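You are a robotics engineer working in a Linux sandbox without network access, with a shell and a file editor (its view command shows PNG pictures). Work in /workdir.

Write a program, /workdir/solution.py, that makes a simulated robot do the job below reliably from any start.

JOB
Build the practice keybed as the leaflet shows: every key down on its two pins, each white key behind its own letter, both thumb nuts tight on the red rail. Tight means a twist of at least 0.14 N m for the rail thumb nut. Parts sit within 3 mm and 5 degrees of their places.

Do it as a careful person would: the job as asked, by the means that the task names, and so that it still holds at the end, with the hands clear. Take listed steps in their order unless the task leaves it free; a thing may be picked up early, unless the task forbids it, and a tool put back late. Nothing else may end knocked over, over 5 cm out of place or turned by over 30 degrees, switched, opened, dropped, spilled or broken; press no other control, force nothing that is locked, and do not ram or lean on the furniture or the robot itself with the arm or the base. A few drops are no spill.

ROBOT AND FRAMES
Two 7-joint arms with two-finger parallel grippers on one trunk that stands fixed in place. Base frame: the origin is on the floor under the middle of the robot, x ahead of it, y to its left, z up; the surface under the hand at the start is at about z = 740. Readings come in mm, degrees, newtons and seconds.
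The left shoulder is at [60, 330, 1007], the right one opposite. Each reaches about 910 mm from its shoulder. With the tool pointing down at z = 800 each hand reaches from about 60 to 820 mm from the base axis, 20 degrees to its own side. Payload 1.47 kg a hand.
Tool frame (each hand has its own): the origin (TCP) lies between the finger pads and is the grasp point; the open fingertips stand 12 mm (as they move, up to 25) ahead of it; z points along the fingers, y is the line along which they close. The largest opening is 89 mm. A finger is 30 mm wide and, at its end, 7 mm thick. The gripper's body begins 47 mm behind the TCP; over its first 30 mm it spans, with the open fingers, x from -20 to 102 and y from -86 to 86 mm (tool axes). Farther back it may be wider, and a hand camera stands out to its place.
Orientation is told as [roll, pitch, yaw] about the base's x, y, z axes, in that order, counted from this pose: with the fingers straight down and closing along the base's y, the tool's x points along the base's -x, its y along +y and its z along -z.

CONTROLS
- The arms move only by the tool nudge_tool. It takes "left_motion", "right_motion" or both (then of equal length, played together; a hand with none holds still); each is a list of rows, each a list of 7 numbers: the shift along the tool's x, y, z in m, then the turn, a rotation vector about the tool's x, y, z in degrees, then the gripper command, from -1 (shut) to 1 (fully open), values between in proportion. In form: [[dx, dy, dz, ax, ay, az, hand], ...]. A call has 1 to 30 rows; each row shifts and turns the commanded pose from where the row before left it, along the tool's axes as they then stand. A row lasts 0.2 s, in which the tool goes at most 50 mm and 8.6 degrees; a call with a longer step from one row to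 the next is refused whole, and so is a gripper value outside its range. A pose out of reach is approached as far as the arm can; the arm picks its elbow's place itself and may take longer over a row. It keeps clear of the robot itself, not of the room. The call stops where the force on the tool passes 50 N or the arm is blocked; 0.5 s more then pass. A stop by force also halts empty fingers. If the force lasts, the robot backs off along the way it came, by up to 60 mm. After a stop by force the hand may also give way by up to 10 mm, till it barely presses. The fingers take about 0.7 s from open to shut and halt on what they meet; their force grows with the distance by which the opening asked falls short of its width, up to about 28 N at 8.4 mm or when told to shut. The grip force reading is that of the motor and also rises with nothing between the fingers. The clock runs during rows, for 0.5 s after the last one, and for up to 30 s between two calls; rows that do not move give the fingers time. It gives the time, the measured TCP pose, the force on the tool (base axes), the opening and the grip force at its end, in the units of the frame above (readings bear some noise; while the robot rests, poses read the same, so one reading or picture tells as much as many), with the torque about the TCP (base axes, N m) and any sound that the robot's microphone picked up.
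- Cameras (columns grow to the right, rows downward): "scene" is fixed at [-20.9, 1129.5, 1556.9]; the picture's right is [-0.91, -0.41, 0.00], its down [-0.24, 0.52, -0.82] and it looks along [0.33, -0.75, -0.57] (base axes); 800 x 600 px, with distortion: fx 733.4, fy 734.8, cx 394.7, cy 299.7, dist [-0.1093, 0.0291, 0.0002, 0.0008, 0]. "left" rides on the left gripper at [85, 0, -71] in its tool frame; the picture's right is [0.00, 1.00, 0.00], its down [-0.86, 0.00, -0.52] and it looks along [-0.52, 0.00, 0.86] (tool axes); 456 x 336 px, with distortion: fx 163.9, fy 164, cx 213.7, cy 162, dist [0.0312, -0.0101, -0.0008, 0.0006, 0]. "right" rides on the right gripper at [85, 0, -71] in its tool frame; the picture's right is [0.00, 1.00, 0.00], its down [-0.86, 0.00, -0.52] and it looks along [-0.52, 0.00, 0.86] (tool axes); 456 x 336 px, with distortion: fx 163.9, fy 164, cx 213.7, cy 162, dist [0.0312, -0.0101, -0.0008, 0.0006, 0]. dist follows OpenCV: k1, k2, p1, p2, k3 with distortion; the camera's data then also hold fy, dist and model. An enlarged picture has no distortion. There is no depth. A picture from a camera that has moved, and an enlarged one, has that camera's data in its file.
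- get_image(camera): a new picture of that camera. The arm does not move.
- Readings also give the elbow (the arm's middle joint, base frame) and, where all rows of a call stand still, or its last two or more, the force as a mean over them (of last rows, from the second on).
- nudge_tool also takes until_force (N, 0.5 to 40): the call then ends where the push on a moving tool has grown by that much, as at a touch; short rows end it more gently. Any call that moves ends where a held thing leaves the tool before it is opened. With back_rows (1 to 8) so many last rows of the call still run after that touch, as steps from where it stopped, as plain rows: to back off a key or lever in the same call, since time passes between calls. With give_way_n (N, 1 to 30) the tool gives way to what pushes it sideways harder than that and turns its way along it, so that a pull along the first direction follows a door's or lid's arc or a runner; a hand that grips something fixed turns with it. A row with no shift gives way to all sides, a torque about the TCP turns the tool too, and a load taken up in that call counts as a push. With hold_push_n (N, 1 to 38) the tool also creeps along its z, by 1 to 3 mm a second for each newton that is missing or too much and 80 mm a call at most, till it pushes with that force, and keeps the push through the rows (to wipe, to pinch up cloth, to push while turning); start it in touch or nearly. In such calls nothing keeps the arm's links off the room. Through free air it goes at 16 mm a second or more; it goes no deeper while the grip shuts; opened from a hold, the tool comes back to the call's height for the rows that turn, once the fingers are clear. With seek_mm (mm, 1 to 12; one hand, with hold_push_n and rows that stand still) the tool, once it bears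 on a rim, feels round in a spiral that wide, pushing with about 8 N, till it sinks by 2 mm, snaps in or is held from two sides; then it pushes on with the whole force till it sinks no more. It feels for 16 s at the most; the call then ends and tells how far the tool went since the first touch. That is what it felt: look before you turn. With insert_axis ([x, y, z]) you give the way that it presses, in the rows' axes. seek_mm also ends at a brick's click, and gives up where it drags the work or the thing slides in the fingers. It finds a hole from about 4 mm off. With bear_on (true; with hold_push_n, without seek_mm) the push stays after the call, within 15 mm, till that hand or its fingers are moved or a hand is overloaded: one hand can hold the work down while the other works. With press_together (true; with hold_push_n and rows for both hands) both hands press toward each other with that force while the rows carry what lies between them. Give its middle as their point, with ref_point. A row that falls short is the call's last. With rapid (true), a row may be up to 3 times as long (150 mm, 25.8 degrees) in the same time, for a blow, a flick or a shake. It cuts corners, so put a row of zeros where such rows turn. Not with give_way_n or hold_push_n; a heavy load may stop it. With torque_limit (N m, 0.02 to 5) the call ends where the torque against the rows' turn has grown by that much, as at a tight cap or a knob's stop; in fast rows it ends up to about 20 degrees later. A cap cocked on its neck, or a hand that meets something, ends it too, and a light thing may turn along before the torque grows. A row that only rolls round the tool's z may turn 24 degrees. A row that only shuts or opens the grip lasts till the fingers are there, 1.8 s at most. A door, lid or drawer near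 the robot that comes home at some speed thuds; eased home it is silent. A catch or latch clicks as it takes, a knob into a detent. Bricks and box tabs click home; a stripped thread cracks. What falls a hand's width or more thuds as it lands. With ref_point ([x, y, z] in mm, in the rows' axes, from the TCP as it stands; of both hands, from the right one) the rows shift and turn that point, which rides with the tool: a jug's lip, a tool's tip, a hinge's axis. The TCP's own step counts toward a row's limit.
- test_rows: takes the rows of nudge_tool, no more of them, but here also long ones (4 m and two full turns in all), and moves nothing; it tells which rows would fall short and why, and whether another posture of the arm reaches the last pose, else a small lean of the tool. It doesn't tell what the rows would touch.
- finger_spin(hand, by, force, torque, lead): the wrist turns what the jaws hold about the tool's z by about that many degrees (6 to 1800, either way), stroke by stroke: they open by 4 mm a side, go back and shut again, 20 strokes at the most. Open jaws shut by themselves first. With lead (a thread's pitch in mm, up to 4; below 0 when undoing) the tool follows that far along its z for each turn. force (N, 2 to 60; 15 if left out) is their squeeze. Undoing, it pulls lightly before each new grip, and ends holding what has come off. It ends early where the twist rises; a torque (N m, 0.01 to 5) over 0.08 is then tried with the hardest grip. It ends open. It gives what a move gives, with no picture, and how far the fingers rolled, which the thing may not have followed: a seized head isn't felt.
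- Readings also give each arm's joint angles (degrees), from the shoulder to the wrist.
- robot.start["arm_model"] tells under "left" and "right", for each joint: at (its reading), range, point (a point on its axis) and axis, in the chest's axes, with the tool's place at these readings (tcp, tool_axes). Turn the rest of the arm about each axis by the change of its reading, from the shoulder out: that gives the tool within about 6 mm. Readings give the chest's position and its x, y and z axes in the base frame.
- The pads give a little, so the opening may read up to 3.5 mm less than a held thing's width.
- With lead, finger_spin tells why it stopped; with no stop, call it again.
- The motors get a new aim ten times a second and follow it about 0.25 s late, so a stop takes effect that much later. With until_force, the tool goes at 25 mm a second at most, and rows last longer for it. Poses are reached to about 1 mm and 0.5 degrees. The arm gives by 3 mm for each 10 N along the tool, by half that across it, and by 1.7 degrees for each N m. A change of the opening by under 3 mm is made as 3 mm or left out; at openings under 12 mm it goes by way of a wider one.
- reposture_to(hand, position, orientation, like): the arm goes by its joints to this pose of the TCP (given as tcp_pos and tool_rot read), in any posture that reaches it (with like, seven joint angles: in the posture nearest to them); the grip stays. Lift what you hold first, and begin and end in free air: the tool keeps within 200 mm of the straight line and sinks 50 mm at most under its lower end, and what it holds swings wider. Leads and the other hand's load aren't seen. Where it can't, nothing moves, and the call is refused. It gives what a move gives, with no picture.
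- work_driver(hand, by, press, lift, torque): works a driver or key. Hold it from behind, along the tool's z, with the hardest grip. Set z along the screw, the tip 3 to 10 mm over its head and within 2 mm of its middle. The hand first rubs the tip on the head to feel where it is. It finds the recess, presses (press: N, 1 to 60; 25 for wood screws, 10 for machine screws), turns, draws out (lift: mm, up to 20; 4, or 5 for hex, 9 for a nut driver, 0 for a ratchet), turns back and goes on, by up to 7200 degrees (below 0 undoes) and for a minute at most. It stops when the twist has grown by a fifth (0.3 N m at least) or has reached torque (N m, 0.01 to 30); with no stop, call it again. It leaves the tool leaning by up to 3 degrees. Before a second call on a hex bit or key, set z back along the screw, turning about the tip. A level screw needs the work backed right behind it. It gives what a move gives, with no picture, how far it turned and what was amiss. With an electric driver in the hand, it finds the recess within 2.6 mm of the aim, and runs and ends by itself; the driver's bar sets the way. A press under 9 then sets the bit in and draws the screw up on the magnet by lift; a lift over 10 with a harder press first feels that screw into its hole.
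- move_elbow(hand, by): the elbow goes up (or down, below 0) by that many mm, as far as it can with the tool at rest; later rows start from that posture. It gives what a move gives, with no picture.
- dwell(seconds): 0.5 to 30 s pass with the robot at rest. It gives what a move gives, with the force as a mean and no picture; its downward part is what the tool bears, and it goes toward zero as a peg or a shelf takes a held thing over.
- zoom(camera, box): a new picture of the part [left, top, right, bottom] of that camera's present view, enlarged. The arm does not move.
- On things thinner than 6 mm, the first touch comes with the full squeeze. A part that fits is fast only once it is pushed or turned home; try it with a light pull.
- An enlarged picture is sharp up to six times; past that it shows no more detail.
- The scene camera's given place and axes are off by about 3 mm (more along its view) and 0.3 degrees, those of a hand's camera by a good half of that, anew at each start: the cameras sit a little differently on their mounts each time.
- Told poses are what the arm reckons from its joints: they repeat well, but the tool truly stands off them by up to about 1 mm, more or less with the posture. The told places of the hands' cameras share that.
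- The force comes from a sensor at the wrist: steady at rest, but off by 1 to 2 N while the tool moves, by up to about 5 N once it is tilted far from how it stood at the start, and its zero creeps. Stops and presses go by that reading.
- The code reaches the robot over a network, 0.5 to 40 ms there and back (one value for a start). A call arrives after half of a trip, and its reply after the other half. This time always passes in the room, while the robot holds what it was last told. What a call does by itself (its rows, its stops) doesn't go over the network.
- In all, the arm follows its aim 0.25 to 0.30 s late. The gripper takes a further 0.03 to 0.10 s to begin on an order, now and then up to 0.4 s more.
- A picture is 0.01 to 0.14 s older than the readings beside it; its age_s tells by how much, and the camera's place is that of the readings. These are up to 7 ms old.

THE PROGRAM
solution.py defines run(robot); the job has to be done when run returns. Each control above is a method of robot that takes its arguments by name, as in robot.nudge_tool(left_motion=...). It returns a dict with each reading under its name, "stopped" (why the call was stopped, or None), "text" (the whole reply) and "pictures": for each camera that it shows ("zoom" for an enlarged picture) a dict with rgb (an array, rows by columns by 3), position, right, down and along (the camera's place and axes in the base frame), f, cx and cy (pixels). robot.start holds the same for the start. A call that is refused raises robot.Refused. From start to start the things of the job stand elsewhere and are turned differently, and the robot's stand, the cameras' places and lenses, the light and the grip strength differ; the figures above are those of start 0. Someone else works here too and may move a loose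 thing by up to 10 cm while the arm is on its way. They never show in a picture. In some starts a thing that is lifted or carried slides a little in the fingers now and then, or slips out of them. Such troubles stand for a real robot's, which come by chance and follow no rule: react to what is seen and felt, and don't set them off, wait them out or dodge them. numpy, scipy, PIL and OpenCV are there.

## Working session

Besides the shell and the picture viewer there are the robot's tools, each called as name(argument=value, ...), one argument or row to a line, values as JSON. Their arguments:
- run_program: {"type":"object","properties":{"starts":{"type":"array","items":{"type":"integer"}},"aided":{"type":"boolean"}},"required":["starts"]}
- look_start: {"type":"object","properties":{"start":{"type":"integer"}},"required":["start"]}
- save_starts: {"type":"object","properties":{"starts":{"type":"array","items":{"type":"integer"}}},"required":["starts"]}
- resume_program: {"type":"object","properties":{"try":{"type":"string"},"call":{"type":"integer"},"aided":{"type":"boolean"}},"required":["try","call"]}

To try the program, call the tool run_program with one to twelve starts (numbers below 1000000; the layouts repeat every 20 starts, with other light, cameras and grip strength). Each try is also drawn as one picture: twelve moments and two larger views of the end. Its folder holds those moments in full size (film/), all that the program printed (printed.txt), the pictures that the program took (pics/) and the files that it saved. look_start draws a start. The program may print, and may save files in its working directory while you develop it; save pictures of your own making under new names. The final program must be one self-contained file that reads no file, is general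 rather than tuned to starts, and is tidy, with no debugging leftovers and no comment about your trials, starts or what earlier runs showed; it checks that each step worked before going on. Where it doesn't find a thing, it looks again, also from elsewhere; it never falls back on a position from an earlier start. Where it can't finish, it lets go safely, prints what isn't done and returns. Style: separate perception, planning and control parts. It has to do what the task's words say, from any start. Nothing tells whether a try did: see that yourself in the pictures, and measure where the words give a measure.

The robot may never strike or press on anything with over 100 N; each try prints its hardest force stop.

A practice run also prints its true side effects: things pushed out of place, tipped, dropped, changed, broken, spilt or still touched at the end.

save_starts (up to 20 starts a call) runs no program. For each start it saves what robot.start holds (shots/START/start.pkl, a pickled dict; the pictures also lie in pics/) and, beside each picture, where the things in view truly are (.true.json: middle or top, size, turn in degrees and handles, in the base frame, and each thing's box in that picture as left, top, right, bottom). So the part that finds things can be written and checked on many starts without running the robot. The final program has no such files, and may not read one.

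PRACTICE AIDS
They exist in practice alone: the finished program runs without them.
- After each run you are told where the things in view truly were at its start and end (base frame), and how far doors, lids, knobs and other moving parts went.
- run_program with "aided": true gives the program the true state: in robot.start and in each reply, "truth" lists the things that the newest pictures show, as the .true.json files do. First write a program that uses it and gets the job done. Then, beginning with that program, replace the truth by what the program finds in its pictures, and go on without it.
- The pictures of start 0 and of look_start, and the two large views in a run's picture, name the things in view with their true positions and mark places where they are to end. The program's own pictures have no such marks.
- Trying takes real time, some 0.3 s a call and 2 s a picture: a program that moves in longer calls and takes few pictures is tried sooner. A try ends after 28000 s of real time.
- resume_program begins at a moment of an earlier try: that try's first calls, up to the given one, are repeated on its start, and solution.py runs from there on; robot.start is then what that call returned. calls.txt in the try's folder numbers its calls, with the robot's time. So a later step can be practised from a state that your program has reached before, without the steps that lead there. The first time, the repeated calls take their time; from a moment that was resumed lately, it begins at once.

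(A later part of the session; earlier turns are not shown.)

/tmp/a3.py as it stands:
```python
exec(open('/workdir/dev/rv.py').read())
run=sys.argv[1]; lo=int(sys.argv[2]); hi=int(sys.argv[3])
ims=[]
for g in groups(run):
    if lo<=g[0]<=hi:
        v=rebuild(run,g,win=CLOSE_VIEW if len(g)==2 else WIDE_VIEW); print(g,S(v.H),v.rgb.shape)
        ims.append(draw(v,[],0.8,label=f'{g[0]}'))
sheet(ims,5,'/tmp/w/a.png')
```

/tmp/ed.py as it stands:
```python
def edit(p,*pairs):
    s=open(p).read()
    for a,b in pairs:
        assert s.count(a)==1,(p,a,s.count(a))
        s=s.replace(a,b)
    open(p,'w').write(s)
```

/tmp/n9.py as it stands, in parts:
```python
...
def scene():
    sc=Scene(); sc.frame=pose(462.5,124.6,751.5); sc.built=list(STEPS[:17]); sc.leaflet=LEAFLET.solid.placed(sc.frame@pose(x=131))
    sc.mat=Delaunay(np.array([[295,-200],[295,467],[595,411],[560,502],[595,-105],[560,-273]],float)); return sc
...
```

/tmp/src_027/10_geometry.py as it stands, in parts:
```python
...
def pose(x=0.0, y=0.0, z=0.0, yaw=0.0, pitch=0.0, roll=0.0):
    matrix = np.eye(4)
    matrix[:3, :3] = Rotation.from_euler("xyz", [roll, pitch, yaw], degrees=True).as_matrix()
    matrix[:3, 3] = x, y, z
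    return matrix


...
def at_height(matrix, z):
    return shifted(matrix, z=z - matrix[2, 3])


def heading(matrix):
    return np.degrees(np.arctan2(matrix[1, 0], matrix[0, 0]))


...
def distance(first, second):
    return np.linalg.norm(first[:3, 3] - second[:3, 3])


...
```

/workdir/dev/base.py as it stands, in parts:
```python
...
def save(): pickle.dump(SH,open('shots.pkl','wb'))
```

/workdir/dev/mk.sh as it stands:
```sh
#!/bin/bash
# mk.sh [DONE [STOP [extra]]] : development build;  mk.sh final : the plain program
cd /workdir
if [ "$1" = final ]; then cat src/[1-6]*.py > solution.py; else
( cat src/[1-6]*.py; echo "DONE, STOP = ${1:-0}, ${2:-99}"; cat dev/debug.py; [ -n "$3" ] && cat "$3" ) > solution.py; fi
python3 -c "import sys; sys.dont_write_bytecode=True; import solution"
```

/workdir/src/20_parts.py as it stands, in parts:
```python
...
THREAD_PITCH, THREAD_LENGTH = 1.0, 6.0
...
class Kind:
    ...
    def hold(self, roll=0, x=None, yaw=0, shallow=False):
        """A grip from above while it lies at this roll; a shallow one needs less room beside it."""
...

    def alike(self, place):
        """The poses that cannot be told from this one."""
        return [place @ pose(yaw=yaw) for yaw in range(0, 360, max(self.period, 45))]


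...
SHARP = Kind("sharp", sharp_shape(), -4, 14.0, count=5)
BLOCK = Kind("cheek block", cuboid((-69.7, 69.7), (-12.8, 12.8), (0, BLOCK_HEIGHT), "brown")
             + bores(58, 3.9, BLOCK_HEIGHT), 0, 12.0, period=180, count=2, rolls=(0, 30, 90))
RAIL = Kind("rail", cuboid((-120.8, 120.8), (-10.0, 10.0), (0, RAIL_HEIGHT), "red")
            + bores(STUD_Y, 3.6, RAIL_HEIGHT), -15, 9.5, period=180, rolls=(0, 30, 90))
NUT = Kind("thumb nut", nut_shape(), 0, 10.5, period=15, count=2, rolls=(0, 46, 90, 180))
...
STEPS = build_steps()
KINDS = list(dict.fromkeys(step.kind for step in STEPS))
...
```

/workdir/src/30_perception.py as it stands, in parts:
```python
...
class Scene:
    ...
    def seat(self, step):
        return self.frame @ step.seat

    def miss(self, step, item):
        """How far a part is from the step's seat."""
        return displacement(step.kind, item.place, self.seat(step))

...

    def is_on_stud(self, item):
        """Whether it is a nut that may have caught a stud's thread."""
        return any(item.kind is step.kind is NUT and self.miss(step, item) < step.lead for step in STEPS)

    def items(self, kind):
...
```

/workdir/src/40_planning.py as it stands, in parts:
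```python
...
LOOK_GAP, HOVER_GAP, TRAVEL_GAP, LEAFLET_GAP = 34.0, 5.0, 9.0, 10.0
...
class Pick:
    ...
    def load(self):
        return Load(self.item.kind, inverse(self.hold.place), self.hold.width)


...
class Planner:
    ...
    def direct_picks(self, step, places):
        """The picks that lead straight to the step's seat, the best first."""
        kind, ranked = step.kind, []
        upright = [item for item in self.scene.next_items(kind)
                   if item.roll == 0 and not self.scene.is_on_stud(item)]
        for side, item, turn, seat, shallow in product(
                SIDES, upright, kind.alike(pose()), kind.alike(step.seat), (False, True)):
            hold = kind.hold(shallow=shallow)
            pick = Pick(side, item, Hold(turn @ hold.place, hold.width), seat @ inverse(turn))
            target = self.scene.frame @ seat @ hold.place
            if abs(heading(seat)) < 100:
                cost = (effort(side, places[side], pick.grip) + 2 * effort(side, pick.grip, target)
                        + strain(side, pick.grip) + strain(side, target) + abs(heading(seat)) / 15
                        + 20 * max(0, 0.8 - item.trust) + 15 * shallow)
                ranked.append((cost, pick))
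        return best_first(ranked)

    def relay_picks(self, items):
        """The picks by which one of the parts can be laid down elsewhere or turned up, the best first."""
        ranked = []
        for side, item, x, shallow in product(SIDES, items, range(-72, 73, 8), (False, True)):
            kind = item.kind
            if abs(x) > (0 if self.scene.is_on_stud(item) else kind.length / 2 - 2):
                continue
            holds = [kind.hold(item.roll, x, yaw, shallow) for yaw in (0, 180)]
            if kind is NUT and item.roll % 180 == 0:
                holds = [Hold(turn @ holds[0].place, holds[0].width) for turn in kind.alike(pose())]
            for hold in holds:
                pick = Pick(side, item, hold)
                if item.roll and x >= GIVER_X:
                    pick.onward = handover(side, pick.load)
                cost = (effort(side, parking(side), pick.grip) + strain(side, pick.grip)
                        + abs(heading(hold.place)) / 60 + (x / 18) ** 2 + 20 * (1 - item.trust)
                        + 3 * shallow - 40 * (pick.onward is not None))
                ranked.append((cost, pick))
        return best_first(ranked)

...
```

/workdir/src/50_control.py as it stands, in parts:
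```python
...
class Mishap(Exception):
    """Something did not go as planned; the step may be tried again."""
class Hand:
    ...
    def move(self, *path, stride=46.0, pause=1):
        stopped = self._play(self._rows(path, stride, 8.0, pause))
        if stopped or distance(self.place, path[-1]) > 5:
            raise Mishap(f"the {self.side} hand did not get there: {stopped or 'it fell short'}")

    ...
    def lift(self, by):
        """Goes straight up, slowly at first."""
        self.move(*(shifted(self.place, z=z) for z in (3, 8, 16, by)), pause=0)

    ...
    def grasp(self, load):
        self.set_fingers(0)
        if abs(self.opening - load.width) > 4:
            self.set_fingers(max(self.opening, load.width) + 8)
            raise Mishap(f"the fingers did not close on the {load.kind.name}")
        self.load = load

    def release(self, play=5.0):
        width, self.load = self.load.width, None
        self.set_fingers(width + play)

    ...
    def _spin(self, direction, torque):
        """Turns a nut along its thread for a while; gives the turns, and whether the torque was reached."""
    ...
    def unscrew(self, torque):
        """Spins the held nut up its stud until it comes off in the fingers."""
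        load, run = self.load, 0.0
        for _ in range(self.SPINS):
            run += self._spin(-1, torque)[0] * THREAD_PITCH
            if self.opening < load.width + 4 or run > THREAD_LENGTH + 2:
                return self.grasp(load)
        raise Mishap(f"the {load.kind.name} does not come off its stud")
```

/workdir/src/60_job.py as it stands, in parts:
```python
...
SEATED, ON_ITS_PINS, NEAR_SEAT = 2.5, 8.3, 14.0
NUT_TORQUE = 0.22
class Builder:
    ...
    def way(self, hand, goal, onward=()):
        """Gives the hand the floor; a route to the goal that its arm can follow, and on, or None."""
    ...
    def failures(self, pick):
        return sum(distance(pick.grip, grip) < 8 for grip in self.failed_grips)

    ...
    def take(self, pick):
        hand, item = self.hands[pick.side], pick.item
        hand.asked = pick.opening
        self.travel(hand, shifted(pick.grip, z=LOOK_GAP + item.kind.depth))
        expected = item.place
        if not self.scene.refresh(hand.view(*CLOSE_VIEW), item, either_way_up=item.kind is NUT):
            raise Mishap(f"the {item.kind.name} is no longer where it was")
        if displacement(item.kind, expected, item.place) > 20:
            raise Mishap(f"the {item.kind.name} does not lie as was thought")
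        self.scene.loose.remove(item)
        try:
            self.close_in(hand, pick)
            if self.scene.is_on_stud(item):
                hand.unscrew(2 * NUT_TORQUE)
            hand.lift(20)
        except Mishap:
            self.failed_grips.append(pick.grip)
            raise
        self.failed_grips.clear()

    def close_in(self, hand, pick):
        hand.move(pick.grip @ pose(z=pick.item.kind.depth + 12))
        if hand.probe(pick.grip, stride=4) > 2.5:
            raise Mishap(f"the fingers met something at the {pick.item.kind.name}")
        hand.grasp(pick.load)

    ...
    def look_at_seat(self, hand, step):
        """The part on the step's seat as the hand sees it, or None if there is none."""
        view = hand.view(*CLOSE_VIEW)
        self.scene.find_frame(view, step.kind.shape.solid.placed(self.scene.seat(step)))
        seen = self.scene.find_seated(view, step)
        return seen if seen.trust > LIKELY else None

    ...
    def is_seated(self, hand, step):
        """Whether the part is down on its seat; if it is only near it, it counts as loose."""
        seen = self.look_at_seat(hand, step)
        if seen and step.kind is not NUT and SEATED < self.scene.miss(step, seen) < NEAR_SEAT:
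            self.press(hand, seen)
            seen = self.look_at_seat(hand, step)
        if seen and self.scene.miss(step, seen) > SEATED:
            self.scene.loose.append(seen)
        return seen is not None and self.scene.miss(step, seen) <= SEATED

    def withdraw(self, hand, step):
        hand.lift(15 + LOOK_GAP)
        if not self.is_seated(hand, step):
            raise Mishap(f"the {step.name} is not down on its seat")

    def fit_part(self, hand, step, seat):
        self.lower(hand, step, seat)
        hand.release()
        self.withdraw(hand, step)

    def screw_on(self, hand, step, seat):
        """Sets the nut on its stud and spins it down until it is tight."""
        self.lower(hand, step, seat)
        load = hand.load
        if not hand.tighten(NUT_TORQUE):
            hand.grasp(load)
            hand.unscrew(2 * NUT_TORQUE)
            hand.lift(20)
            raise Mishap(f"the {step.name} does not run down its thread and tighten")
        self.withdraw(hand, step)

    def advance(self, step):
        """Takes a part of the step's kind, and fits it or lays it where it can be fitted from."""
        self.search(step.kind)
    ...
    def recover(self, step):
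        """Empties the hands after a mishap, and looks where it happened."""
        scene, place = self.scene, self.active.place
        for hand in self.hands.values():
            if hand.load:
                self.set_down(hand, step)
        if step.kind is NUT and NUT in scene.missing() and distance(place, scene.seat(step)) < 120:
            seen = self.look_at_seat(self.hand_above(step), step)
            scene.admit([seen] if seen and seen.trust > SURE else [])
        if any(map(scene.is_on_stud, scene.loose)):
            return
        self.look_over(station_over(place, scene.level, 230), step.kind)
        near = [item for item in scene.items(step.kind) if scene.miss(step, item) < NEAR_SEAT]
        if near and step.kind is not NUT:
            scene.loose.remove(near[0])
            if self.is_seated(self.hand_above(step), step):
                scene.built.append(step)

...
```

View /workdir/runs/030_start36/film.png

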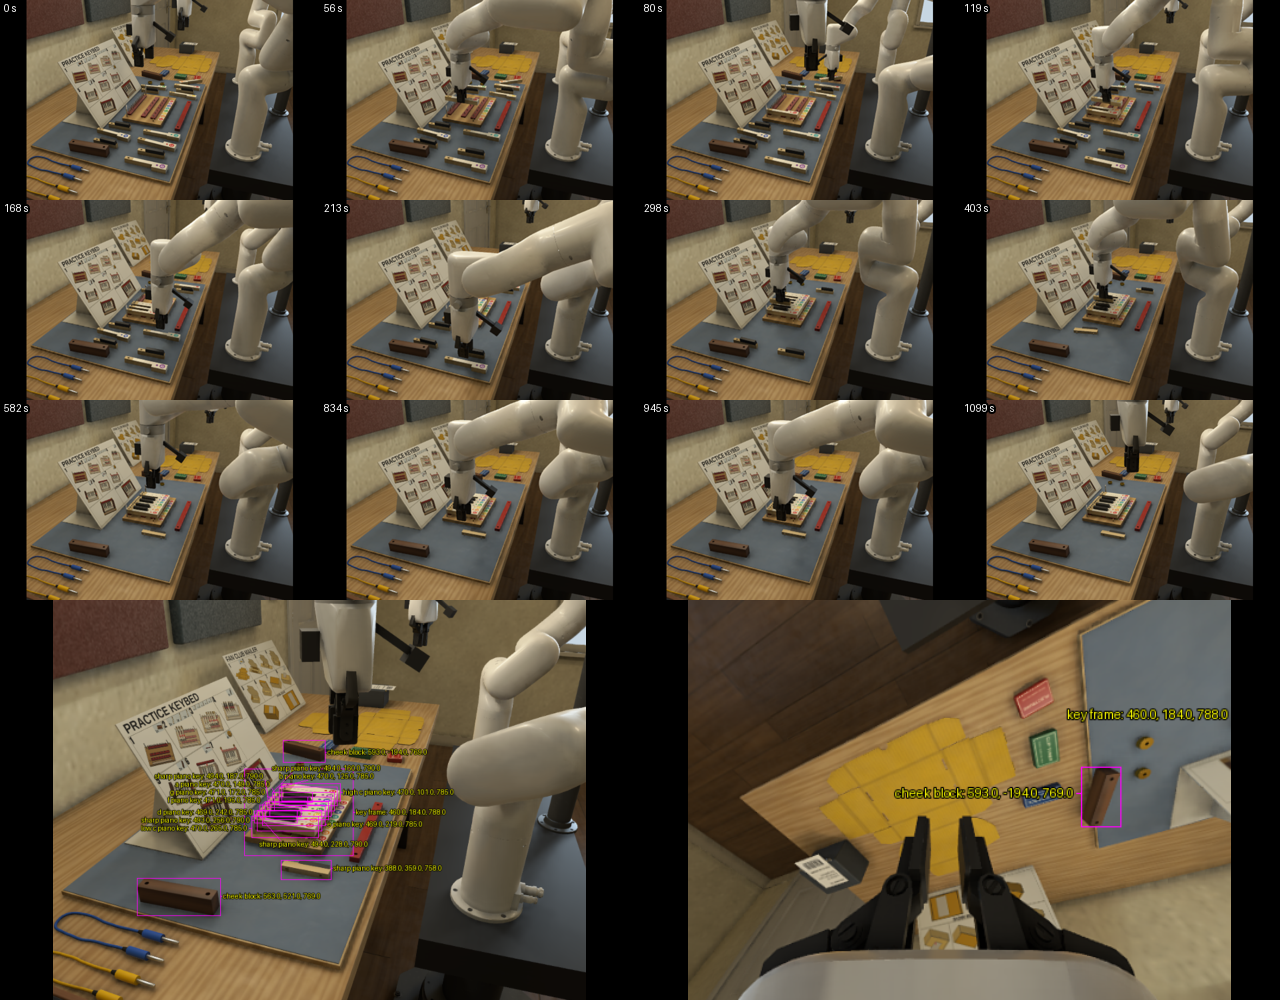

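```bash
cd /workdir && python3 /tmp/a3.py 030_start36 350 445; sed -n 356,446p runs/030_start36/calls.txt | awk '{printf "%s:%s:%s  ", $1,$2,substr($4,1,5)}'
```

```text
[353, 354] (491.4 159.7 868.0 | 0.3 -0.1 0.0) (491, 458, 3)
[358, 359] (528.8 373.9 827.3 | -0.1 -0.3 9.0) (491, 458, 3)
[366, 367, 368, 369] (493.1 375.5 981.6 | -0.2 -0.1 0.2) (380, 472, 3)
[372, 373, 374, 375] (505.4 434.9 891.5 | -0.2 -0.1 0.1) (380, 472, 3)
[379, 380] (497.4 365.2 827.6 | 0.4 -0.4 8.8) (491, 458, 3)
[393, 394] (420.5 358.9 827.0 | 0.1 -0.2 0.4) (491, 458, 3)
[401, 402, 403, 404] (385.5 358.6 981.5 | -0.1 -0.0 0.4) (380, 472, 3)
[407, 408, 409, 410] (398.9 420.8 891.7 | 0.0 -0.2 -0.1) (380, 472, 3)
[414, 415] (387.9 353.7 828.1 | 0.0 -0.3 -1.4) (491, 458, 3)
[428, 429] (419.7 359.2 826.8 | 0.3 -0.3 0.5) (491, 458, 3)
[436, 437, 438, 439] (385.9 358.7 981.3 | -0.0 -0.1 0.4) (380, 472, 3)
[442, 443, 444, 445] (397.6 420.0 891.4 | 0.1 -0.2 -0.1) (380, 472, 3)
356:438.7:test_  357:441.1:nudge  358:441.1:zoom  359:441.2:zoom  360:442.9:nudge  361:445.1:nudge  362:446.4:nudge  363:447.4:nudge  364:447.4:test_  365:449.6:nudge  366:449.7:zoom  367:449.7:zoom  368:449.8:zoom  369:449.8:zoom  370:471.3:test_  371:472.9:nudge  372:473.0:zoom  373:473.0:zoom  374:473.1:zoom  375:473.1:zoom  376:503.1:test_  377:503.2:test_  378:505.0:nudge  379:505.1:zoom  380:505.1:zoom  381:507.0:nudge  382:509.2:nudge  383:510.4:nudge  384:512.0:nudge  385:534.5:test_  386:537.3:nudge  387:540.7:nudge  388:541.7:nudge  389:543.3:nudge  390:543.5:test_  391:543.5:test_  392:545.8:nudge  393:545.8:zoom  394:545.8:zoom  395:547.5:nudge  396:549.7:nudge  397:550.9:nudge  398:551.9:nudge  399:552.0:test_  400:554.2:nudge  401:554.2:zoom  402:554.3:zoom  403:554.3:zoom  404:554.4:zoom  405:582.2:test_  406:583.9:nudge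  407:583.9:zoom  408:583.9:zoom  409:584.0:zoom  410:584.0:zoom  411:614.1:test_  412:614.1:test_  413:615.9:nudge  414:616.0:zoom  415:616.0:zoom  416:618.0:nudge  417:620.1:nudge  418:621.7:nudge  419:623.3:nudge  420:646.8:test_  421:649.2:nudge  422:652.6:nudge  423:653.6:nudge  424:655.2:nudge  425:655.4:test_  426:655.4:test_  427:657.6:nudge  428:657.7:zoom  429:657.7:zoom  430:659.5:nudge  431:661.7:nudge  432:662.9:nudge  433:663.9:nudge  434:664.0:test_  435:666.2:nudge  436:666.2:zoom  437:666.3:zoom  438:666.3:zoom  439:666.4:zoom  440:691.6:test_  441:693.2:nudge  442:693.2:zoom  443:693.3:zoom  444:693.3:zoom  445:693.4:zoom  446:723.4:test_  
```

View /tmp/w/a.png

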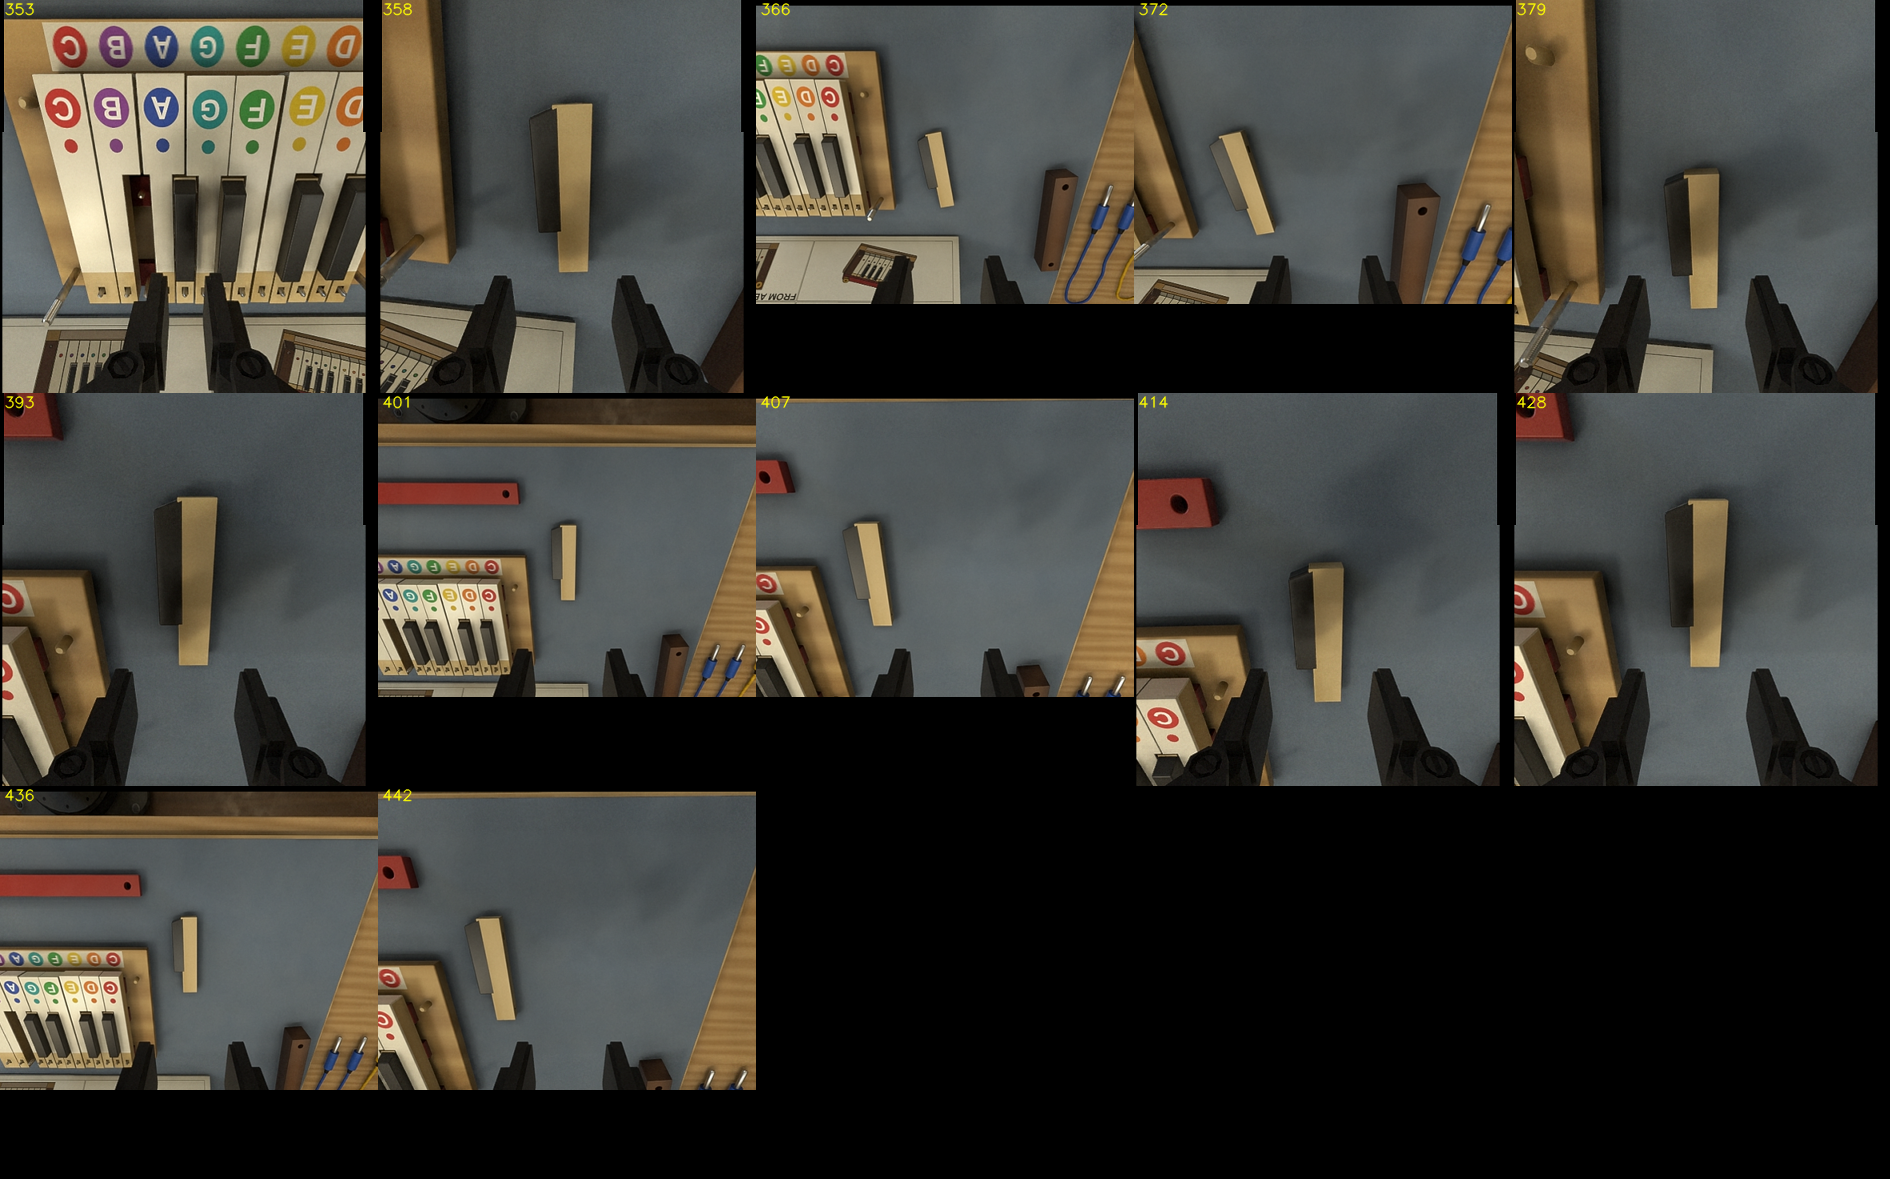

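```bash
cd /workdir && python3 /tmp/a3.py 030_start20 480 900 | awk '{printf "%s; ", $0} END {print ""}' | sed 's/ (491, 458, 3)//g; s/ (380, 472, 3)//g'; python3 -c "
from PIL import Image
im=Image.open('/tmp/w/a.png'); print(im.size); im.resize((im.width*4//5,im.height*4//5)).save('/tmp/w/a.png')"
```

```text
[483, 484] (514.4 -209.7 825.1 | 0.0 -0.1 -0.1); [493, 494, 495, 496] (470.7 -165.4 983.6 | 0.1 -0.2 -0.1); [500, 501] (546.5 -195.2 825.8 | -0.0 -0.0 -0.0); [504, 505, 506, 507] (511.7 -194.8 983.4 | -0.0 -0.1 -0.0); [511, 512] (542.9 -193.0 825.0 | -0.3 -0.1 -29.9); [524, 525, 526, 527] (363.2 -127.5 933.1 | 0.3 -0.1 -0.1); [530, 531, 532, 533] (383.2 -66.8 893.3 | -0.1 -0.2 0.4); [537, 538] (374.4 -105.0 828.8 | 0.2 -0.4 -89.9); [550, 551, 552, 553] (364.1 -126.2 933.3 | 0.2 0.1 0.2); [557, 558] (373.9 -112.0 826.4 | -0.2 -0.1 0.1); [565, 566] (483.1 -33.1 867.4 | 0.1 0.2 0.1); [568, 569] (481.7 -32.3 858.7 | 0.1 0.2 0.2); [575, 576] (479.4 -34.0 895.9 | -0.9 0.1 -161.2); [580, 581] (481.3 -32.2 891.2 | -0.9 2.4 -0.3); [593, 594] (478.7 -33.7 890.3 | -0.1 0.2 -0.1); [599, 600] (477.0 -33.6 899.3 | -0.4 -3.9 -0.5); [610, 611] (481.8 -35.3 890.7 | 0.1 0.3 -0.5); [616, 617] (476.8 -34.2 898.6 | -0.3 -4.0 -0.6); [630, 631] (404.0 -108.6 825.5 | -0.2 -0.2 -0.5); [638, 639] (481.9 -34.3 866.5 | 0.1 0.2 -0.7); [641, 642] (479.2 -35.9 858.8 | -0.3 -0.2 -0.7); [646, 647] (480.0 -35.4 859.5 | 0.2 -0.1 -0.8); [653, 654] (479.3 -34.7 859.7 | -0.2 -0.4 -0.8); [664, 665] (476.7 -37.3 893.2 | -1.3 0.2 -148.0); [669, 670] (479.3 -33.8 891.4 | -1.7 2.7 -1.2); [682, 683] (476.2 -37.2 890.8 | -0.1 0.0 -1.0); [687, 688, 689, 690] (439.0 -39.1 982.0 | 0.1 -0.2 0.2); [693, 694, 695, 696] (404.4 -39.6 983.0 | 0.1 -0.3 0.2); [700, 701, 702, 703] (354.4 73.4 991.3 | 0.2 -0.4 0.4); [707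, 708, 709, 710] (555.4 -42.3 892.4 | -0.1 -0.2 -0.4); 
(1890, 2358)
```

View /tmp/w/a.png

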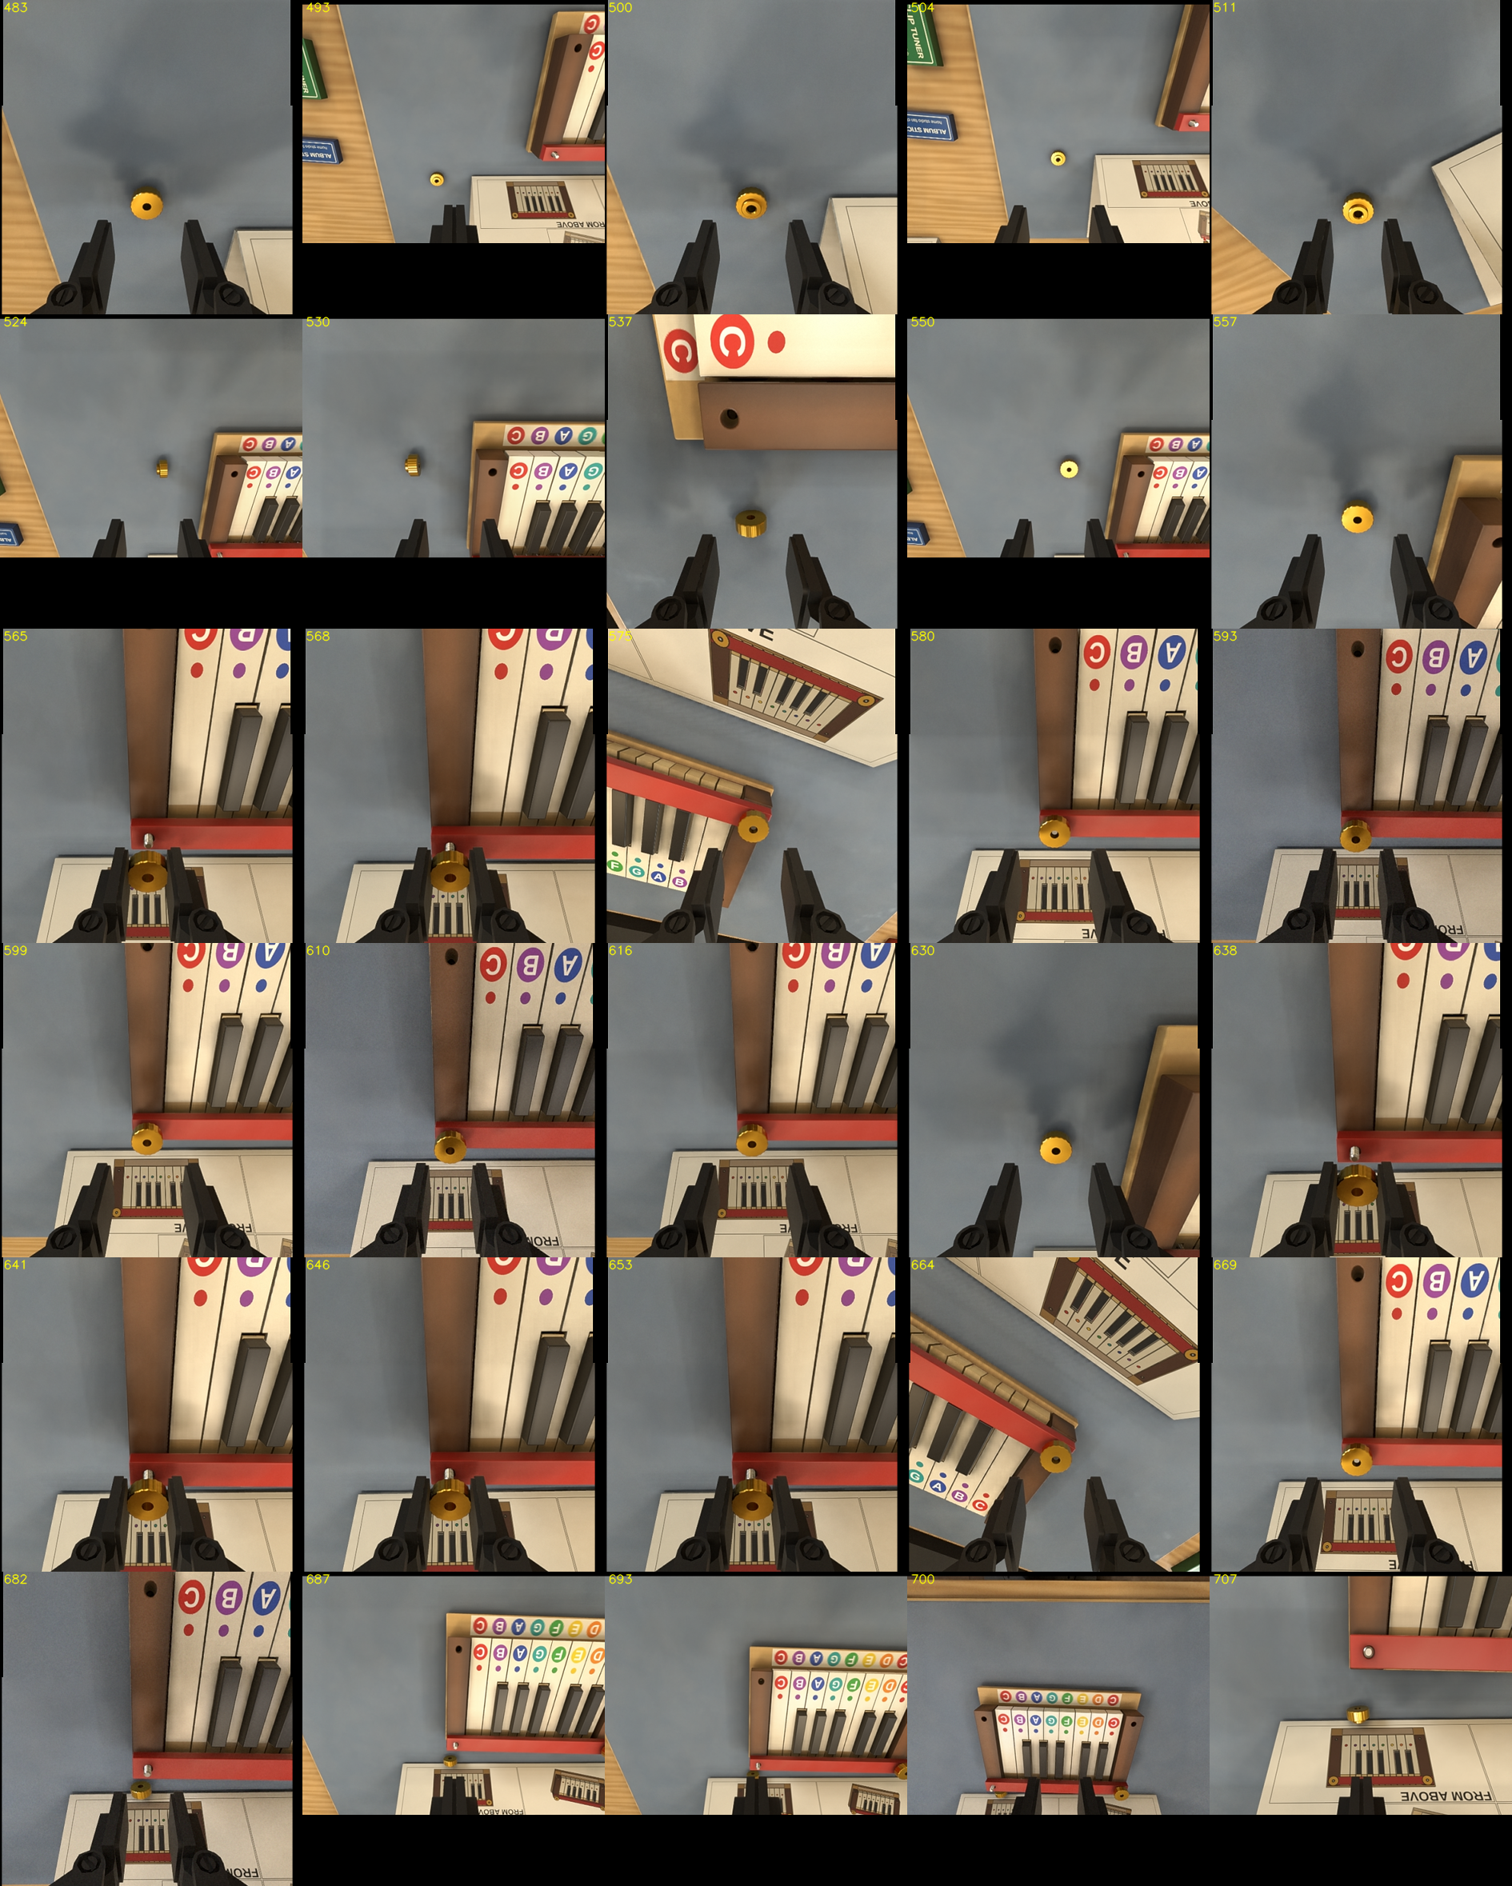

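```bash
cd /workdir && cp -r src /tmp/src_030 && cat > /tmp/e1.py <<'E'
exec(open('/tmp/ed.py').read())
edit('src/20_parts.py',
('''    def alike(self, place):
''','''    def is_even(self, roll, x):
        """Whether a grip at x stays the same if it lands a little farther either way."""
        first, second = (self.hold(roll, x + error) for error in (-4, 4))
        return abs(first.width - second.width) < 2 and distance(first.place, second.place) < 8.5

    def alike(self, place):
'''))
edit('src/30_perception.py',
('''    def is_on_stud(self, item):
        """Whether it is a nut that may have caught a stud's thread."""
        return any(item.kind is step.kind is NUT and self.miss(step, item) < step.lead for step in STEPS)
''','''    def stud_step(self, item):
        """If it is a nut that may have caught a stud's thread, the step for that stud; else None."""
        return next((step for step in STEPS
                     if item.kind is step.kind is NUT and self.miss(step, item) < step.lead + 3), None)
'''))
edit('src/40_planning.py',
('''if item.roll == 0 and not self.scene.is_on_stud(item)]''','''if item.roll == 0 and not self.scene.stud_step(item)]'''),
('''            if abs(x) > (0 if self.scene.is_on_stud(item) else kind.length / 2 - 2):
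                continue
''','''            span = 0 if self.scene.stud_step(item) else kind.length / 2 - 2
            if abs(x) > span or not kind.is_even(item.roll, x):
                continue
'''))
edit('src/50_control.py',
('''        load, run = self.load, 0.0
        for _ in range(self.SPINS):
            run += self._spin(-1, torque)[0] * THREAD_PITCH
            if self.opening < load.width + 4 or run > THREAD_LENGTH + 2:
                return self.grasp(load)
''','''        load, highest, run = self.load, self.place[2, 3] + THREAD_LENGTH - 2, 0.0
        for _ in range(self.SPINS):
            run += self._spin(-1, torque)[0] * THREAD_PITCH
            still_held = self.opening < load.width + 4
            if not still_held:
                self.move(at_height(self.place, min(self.place[2, 3], highest)))
            if still_held or run > THREAD_LENGTH + 2:
                return self.grasp(load)
'''))
edit('src/60_job.py',
('''distance(pick.grip, grip) < 8 for''','''distance(pick.grip, grip) < 6 for'''),
('''        self.scene.loose.remove(item)
        try:
            self.close_in(hand, pick)
            if self.scene.is_on_stud(item):
                hand.unscrew(2 * NUT_TORQUE)
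''','''        self.scene.loose.remove(item)
        stud = self.scene.stud_step(item)
        if stud:
            item.place = pose(*self.scene.seat(stud)[:3, 3], yaw=heading(item.place)) @ pose(z=1)
        try:
            self.close_in(hand, pick)
            if stud:
                hand.unscrew(2 * NUT_TORQUE)
'''),
('''        if seen and step.kind is not NUT and SEATED <''','''        if seen and SEATED <'''),
('''    def withdraw(self, hand, step):
        hand.lift(15 + LOOK_GAP)
        if not self.is_seated(hand, step):
            raise Mishap(f"the {step.name} is not down on its seat")

''',''),
('''        hand.release()
        self.withdraw(hand, step)
''','''        hand.release()
        hand.lift(15 + LOOK_GAP)
        if not self.is_seated(hand, step):
            raise Mishap(f"the {step.name} is not down on its seat")
'''),
('''        """Sets the nut on its stud and spins it down until it is tight."""''',
 '''        """Sets the nut on its stud and spins it tight. Its height is felt: a picture hardly shows it."""'''),
('''and tighten")
        self.withdraw(hand, step)
''','''and tighten")
        hand.lift(15 + LOOK_GAP)
        if not self.look_at_seat(hand, step):
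            raise Mishap(f"the {step.name} is not on its stud")
'''),
('''any(map(scene.is_on_stud, scene.loose))''','''any(map(scene.stud_step, scene.loose))'''))
E
python3 /tmp/e1.py && grep -n "is_on_stud" -r src dev; cat > /tmp/a4.py <<'E'
exec(open('/workdir/dev/lib.py').read())
for k in [KINDS[0],KINDS[1],KINDS[7],SHARP,BLOCK,RAIL,NUT]:
    for roll in (0,90,180,270):
        print(k.name,roll,' '.join('%d%s'%(x,'' if k.is_even(roll,x) else '!') +':%.0f'%k.hold(roll,x).width for x in range(-72,73,8) if abs(x)<=k.length/2-2))
E
python3 /tmp/a4.py; cat dev/x_slip.py dev/x_undo.py
```

```text
low C key 0 -64:22 -56:22 -48:22 -40:22 -32:22 -24:22 -16:22 -8!:13 0:13 8:13 16:13 24:13 32:13 40:13 48:13 56:13 64:13
low C key 90 -64:18 -56:18 -48:18 -40:18 -32:18 -24:18 -16:18 -8:18 0:18 8:18 16:18 24:18 32:18 40:18 48:18 56:18 64:18
low C key 180 -64:22 -56:22 -48:22 -40:22 -32:22 -24:22 -16:22 -8!:13 0:13 8:13 16:13 24:13 32:13 40:13 48:13 56:13 64:13
low C key 270 -64:18 -56:18 -48:18 -40:18 -32:18 -24:18 -16:18 -8!:18 0:18 8:18 16:18 24:18 32:18 40:18 48:18 56:18 64:18
D key 0 -64:22 -56:22 -48:22 -40:22 -32:22 -24:22 -16:22 -8!:13 0:13 8:13 16:13 24:13 32:13 40:13 48:13 56:13 64:13
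D key 90 -64:18 -56:18 -48:18 -40:18 -32:18 -24:18 -16:18 -8!:18 0:18 8:18 16:18 24:18 32:18 40:18 48:18 56:18 64:18
D key 180 -64:22 -56:22 -48:22 -40:22 -32:22 -24:22 -16:22 -8!:13 0:13 8:13 16:13 24:13 32:13 40:13 48:13 56:13 64:13
D key 270 -64:18 -56:18 -48:18 -40:18 -32:18 -24:18 -16:18 -8!:18 0:18 8:18 16:18 24:18 32:18 40:18 48:18 56:18 64:18
high C key 0 -64:22 -56:22 -48:22 -40:22 -32:22 -24:22 -16:22 -8:22 0:22 8:22 16:22 24:22 32:22 40:22 48:22 56:22 64:22
high C key 90 -64:18 -56:18 -48:18 -40:18 -32:18 -24:18 -16:18 -8:18 0:18 8:18 16:18 24:18 32:18 40:18 48:18 56:18 64:18
high C key 180 -64:22 -56:22 -48:22 -40:22 -32:22 -24:22 -16:22 -8:22 0:22 8:22 16:22 24:22 32:22 40:22 48:22 56:22 64:22
high C key 270 -64:18 -56:18 -48:18 -40:18 -32:18 -24:18 -16:18 -8:18 0:18 8:18 16:18 24:18 32:18 40:18 48:18 56:18 64:18
sharp 0 -40:12 -32:12 -24:12 -16:12 -8:12 0:12 8:12 16:12 24:12 32!:12 40:12
sharp 90 -40:29 -32:29 -24:29 -16:29 -8:29 0:29 8:29 16:29 24:29 32!:29 40:18
sharp 180 -40:12 -32:12 -24:12 -16:12 -8:12 0:12 8:12 16:12 24:12 32:12 40:12
sharp 270 -40:29 -32:29 -24:29 -16:29 -8:29 0:29 8:29 16:29 24:29 32!:29 40:18
cheek block 0 -64:26 -56:26 -48:26 -40:26 -32:26 -24:26 -16:26 -8:26 0:26 8:26 16:26 24:26 32:26 40:26 48:26 56:26 64:26
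cheek block 90 -64:34 -56:34 -48:34 -40:34 -32:34 -24:34 -16:34 -8:34 0:34 8:34 16:34 24:34 32:34 40:34 48:34 56:34 64:34
cheek block 180 -64:26 -56:26 -48:26 -40:26 -32:26 -24:26 -16:26 -8:26 0:26 8:26 16:26 24:26 32:26 40:26 48:26 56:26 64:26
cheek block 270 -64:34 -56:34 -48:34 -40:34 -32:34 -24:34 -16:34 -8:34 0:34 8:34 16:34 24:34 32:34 40:34 48:34 56:34 64:34
rail 0 -72:20 -64:20 -56:20 -48:20 -40:20 -32:20 -24:20 -16:20 -8:20 0:20 8:20 16:20 24:20 32:20 40:20 48:20 56:20 64:20 72:20
rail 90 -72:12 -64:12 -56:12 -48:12 -40:12 -32:12 -24:12 -16:12 -8:12 0:12 8:12 16:12 24:12 32:12 40:12 48:12 56:12 64:12 72:12
rail 180 -72:20 -64:20 -56:20 -48:20 -40:20 -32:20 -24:20 -16:20 -8:20 0:20 8:20 16:20 24:20 32:20 40:20 48:20 56:20 64:20 72:20
rail 270 -72:12 -64:12 -56:12 -48:12 -40:12 -32:12 -24:12 -16:12 -8:12 0:12 8:12 16:12 24:12 32:12 40:12 48:12 56:12 64:12 72:12
thumb nut 0 -8:23 0:23 8:23
thumb nut 90 -8:14 0:14 8:14
thumb nut 180 -8:23 0:23 8:23
thumb nut 270 -8:14 0:14 8:14

_R = {'done': set()}
_lower = Builder.lower
def _slip(b, hand, step, seat):
    if 'rng' not in _R: _R['rng'] = np.random.default_rng(int(abs(b.robot.start['left_tcp_pos'][0] * 10 + b.robot.start['right_tcp_pos'][1]) * 10))
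    rng = _R['rng']
    if step not in _R['done']:
        _R['done'].add(step)
        goal = b.planner.raised(b.planner.hover(step, seat) @ inverse(hand.load.place), hand.body)
        b.park(b.other(hand))
        rows = hand._rows(b.route(hand, goal), 46, 8, 1)
        k = int(rng.integers(1, len(rows) - 1))
        for row in rows[k:k + 2]: row[6] = 2 * (hand.load.width + 14) / FULL_OPENING - 1
        hand.load = None
        hand._play(rows[:k + 2]); hand.set_fingers(0)
        _log('INJECT row %d of %d at' % (k, len(rows)), _p(hand.place), '#%d' % _S['calls'])
        raise Mishap('injected slip')
    return _lower(b, hand, step, seat)
Builder.lower = _slip
_wrap(Builder, 'look_over', lambda r, b, st, kind: _log(' TRUTH', [(t['name'], t['centre'], t.get('yaw'), t.get('tilt')) for t in _S['truth'] or [] if kind.name.lower().replace(' key', ' piano key') in t['name']][:5] if kind in b.scene.missing() else ''))

_R = {'n': 0}
def _mat(r, s): s.mat = Delaunay(np.array([[295,-200],[295,467],[595,411],[560,502],[595,-105],[560,-273]], float))
_wrap(Scene, 'note_mat', _mat)
_wrap(Hand, '_spin', lambda r, h, *a: _log(' spin', r, 'opening %.1f' % h.opening, _p(h.place), h.joints))
Builder.ATTEMPTS = 25
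_line_up = Builder.line_up
def _l(b, h, step, seat):
    _line_up(b, h, step, seat)
    _R['n'] += 1
    if _R['n'] in (1, 3, 4):
        if _R['n'] > 1: h.move(shifted(h.place, *{3: (-2, 2, 3), 4: (3, -3, 6)}[_R['n']]))
        h.release(play=14); h.set_fingers(0 if False else 40)
        _log('INJECT drop', _p(h.place)); raise Mishap('injected drop')
    if _R['n'] > 4: raise b.robot.Refused('test over')
Builder.line_up = _l
def _t(h, torque):
    h.load = None; h._note(h.robot.finger_spin(hand=h.side, by=400, lead=1.0, torque=torque)); h.asked = h.opening
    return False
Hand.tighten = _t
```

```bash
cd /workdir && dev/mk.sh 12 13
```

```text
(no output)
```

resume_program(
  try="030_start36",
  call=365,
  aided=true,
)

```text
start 36: the program ran to its end; ended at 685 s after 100 calls; force stops 0; side effects: none; picture: runs/031_start36/film.png
truly, at the start (base frame, mm): key frame middle [460.0, 184.0, 788.0], turned -90.0 degrees; low c piano key middle [356.0, 414.0, 761.0], turned -94.0 degrees; d piano key middle [350.0, -182.0, 761.0], turned 126.0 degrees; e piano key middle [357.0, 10.0, 761.0], turned -93.0 degrees; f piano key middle [530.0, -46.0, 761.0], turned -86.0 degrees; g piano key middle [356.0, 358.0, 761.0], turned -90.0 degrees; a piano key middle [529.0, 414.0, 761.0], turned -94.0 degrees; b piano key middle [356.0, 526.0, 761.0], turned -89.0 degrees; high c piano key middle [357.0, -102.0, 761.0], turned -91.0 degrees; sharp piano key middle [529.0, 358.0, 766.0], turned -89.0 degrees; sharp piano key middle [356.0, 470.0, 766.0], turned -88.0 degrees; sharp piano key middle [529.0, 470.0, 766.0], turned -91.0 degrees; sharp piano key middle [357.0, -46.0, 766.0], turned -90.0 degrees; sharp piano key middle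 [530.0, 10.0, 766.0], turned -89.0 degrees; cheek block middle [563.0, 521.0, 769.0], turned 95.0 degrees; cheek block middle [593.0, -194.0, 769.0], turned -107.0 degrees
truly, at the end (base frame, mm): key frame middle [460.0, 184.0, 788.0], turned -90.0 degrees; low c piano key middle [470.0, 265.0, 785.0], turned -90.0 degrees; d piano key middle [469.0, 242.0, 785.0], turned -90.0 degrees; e piano key middle [469.0, 219.0, 785.0], turned -90.0 degrees; f piano key middle [471.0, 195.0, 785.0], turned -90.0 degrees; g piano key middle [471.0, 172.0, 785.0], turned -90.0 degrees; a piano key middle [470.0, 149.0, 785.0], turned -90.0 degrees; b piano key middle [470.0, 125.0, 785.0], turned -90.0 degrees; high c piano key middle [470.0, 101.0, 785.0], turned -90.0 degrees; sharp piano key middle [493.0, 256.0, 790.0], turned -90.0 degrees; sharp piano key middle [494.0, 187.0, 790.0], turned -90.0 degrees; sharp piano key middle [494.0, 133.0, 790.0], turned -90.0 degrees; sharp piano key middle [494.0, 160.0, 790.0], turned -90.0 degrees; sharp piano key middle [494.0, 228.0, 790.0], turned -90.0 degrees; cheek block middle [563.0, 521.0, 769.0], turned 95.0 degrees; cheek block middle [593.0, -194.0, 769.0], turned -107.0 degrees
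A sharp: no hand gets at the sharp
The keybed is built.
```

```bash
cd /workdir; grep -v "frame True\|settled\|test_rows" runs/031_start36/log.txt | cut -c1-220
```

```text
   0.0   #1 get_image ['taken']
   0.0   #2 get_image ['taken']
 454.7 calib left True [-0.73  1.4   0.92]
 456.4 calib right True [-1.5  -2.23 -0.3 ]
 464.4  v4 parts False sharp 0.58 (491.3 360.1 755.5 | 26.7 5.3 14.0) missing ['sharp', 'cheek block', 'thumb nut']
 474.2  v5 parts False sharp 0.58 (491.3 360.1 755.5 | 26.7 5.3 14.0) missing ['sharp', 'cheek block', 'thumb nut']
 490.8  v6 parts False sharp 0.66 (653.2 146.4 748.6 | 7.9 -4.4 28.3) missing []
 490.8 leaflet (216.1 -0.2 127.5 | 0.0 27.3 -0.2) q0.96 s0.33
 490.8 == A sharp  (call 32, real 87)
 490.8 MISHAP no hand gets at the sharp #32
 514.5  v7 item True 0.94 (571.6 -101.7 752.0 | -0.0 -0.0 -0.0) from (572.2 -101.9 752.0 | -0.0 -0.0 -0.0)
 514.5  v7 item True 0.97 (498.7 -102.2 752.1 | -0.0 -0.0 -0.0) from (499.2 -102.2 752.0 | -0.0 -0.0 -0.0)
 514.5  v7 parts False  missing ['sharp']
 514.5  v[7] strays 
 514.5 == A sharp  (call 38, real 153)
 550.0  v8 item True 1.01 (310.9 183.0 752.2 | -0.0 -0.0 90.2) from (310.7 183.2 752.1 | -0.0 -0.0 90.2)
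 550.0  v8 item True 0.90 (572.8 -101.7 752.1 | -0.0 -0.0 -0.0) from (571.6 -101.7 752.0 | -0.0 -0.0 -0.0)
 550.0  v8 parts False  missing ['sharp']
 550.0  v[8] strays 0.72 (494.0 377.9 758.3 | 90.0 -0.0 10.6)
 582.5  v[9, 8] strays 0.78 (494.4 378.5 758.3 | 90.0 -0.1 9.0)
 582.5  pick left HANDOVER (535.3 375.9 779.7 | 0.0 -0.1 9.0) open 36
 614.6  v10 item True 0.80 (494.4 377.4 758.7 | 90.0 0.0 10.7) from (494.4 378.5 758.3 | 90.0 -0.1 9.0)
 618.6  probe left 0.0 (535.7 376.2 780.7 | -0.1 -0.1 10.5) [0.2, -0.1, 0.1] #58
 619.8  grasp 18.0 of 18.0 [0.2, 0.3, 0.3] #59
 631.8  probe left 0.0 (300.2 -42.0 911.6 | 45.9 0.1 -0.4) [0.2, 0.8, -0.4] #67
 633.0  grasp 12.4 of 11.4 [0.2, 0.2, -0.5] #68
 655.0  probe left 4.9 (424.8 36.7 799.0 | -0.3 0.0 0.2) [0.2, 0.2, 0.1] #74
 657.5 == A sharp  (call 76, real 384)
 657.5  pick right direct (448.6 35.6 791.7 | 0.0 0.0 0.2) open 30
 659.9  v12 item True 0.99 (453.8 36.0 752.0 | 0.0 0.0 0.4) from (452.6 35.6 752.0 | 0.0 0.0 0.2)
 663.6  probe left 0.0 (450.2 36.2 791.9 | -0.2 0.0 0.3) [0.3, 0.2, 0.0] #83
 664.8  grasp 12.4 of 12.2 [0.3, 0.5, -0.2] #84
 668.7  v13 held 0.85 (494.8 132.7 835.0 | 0.2 -0.2 0.2) diff (-0.5 0.2 0.2 | 0.0 -0.0 0.0)
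 671.4  v14 held 0.85 (494.4 133.5 804.9 | 0.0 0.3 0.3) diff (0.1 -0.2 -0.2 | 0.0 0.0 0.1)
 677.3  probe left 0.0 (491.5 133.0 819.4 | 0.2 -0.2 0.2) [0.0, 0.3, 0.0] #95
 679.9  v15 seated 0.85 (-0.2 -0.1 0.1 | 0.0 -0.0 0.2) d0.3
```

```bash
cd /workdir && dev/mk.sh
```

```text
(no output)
```

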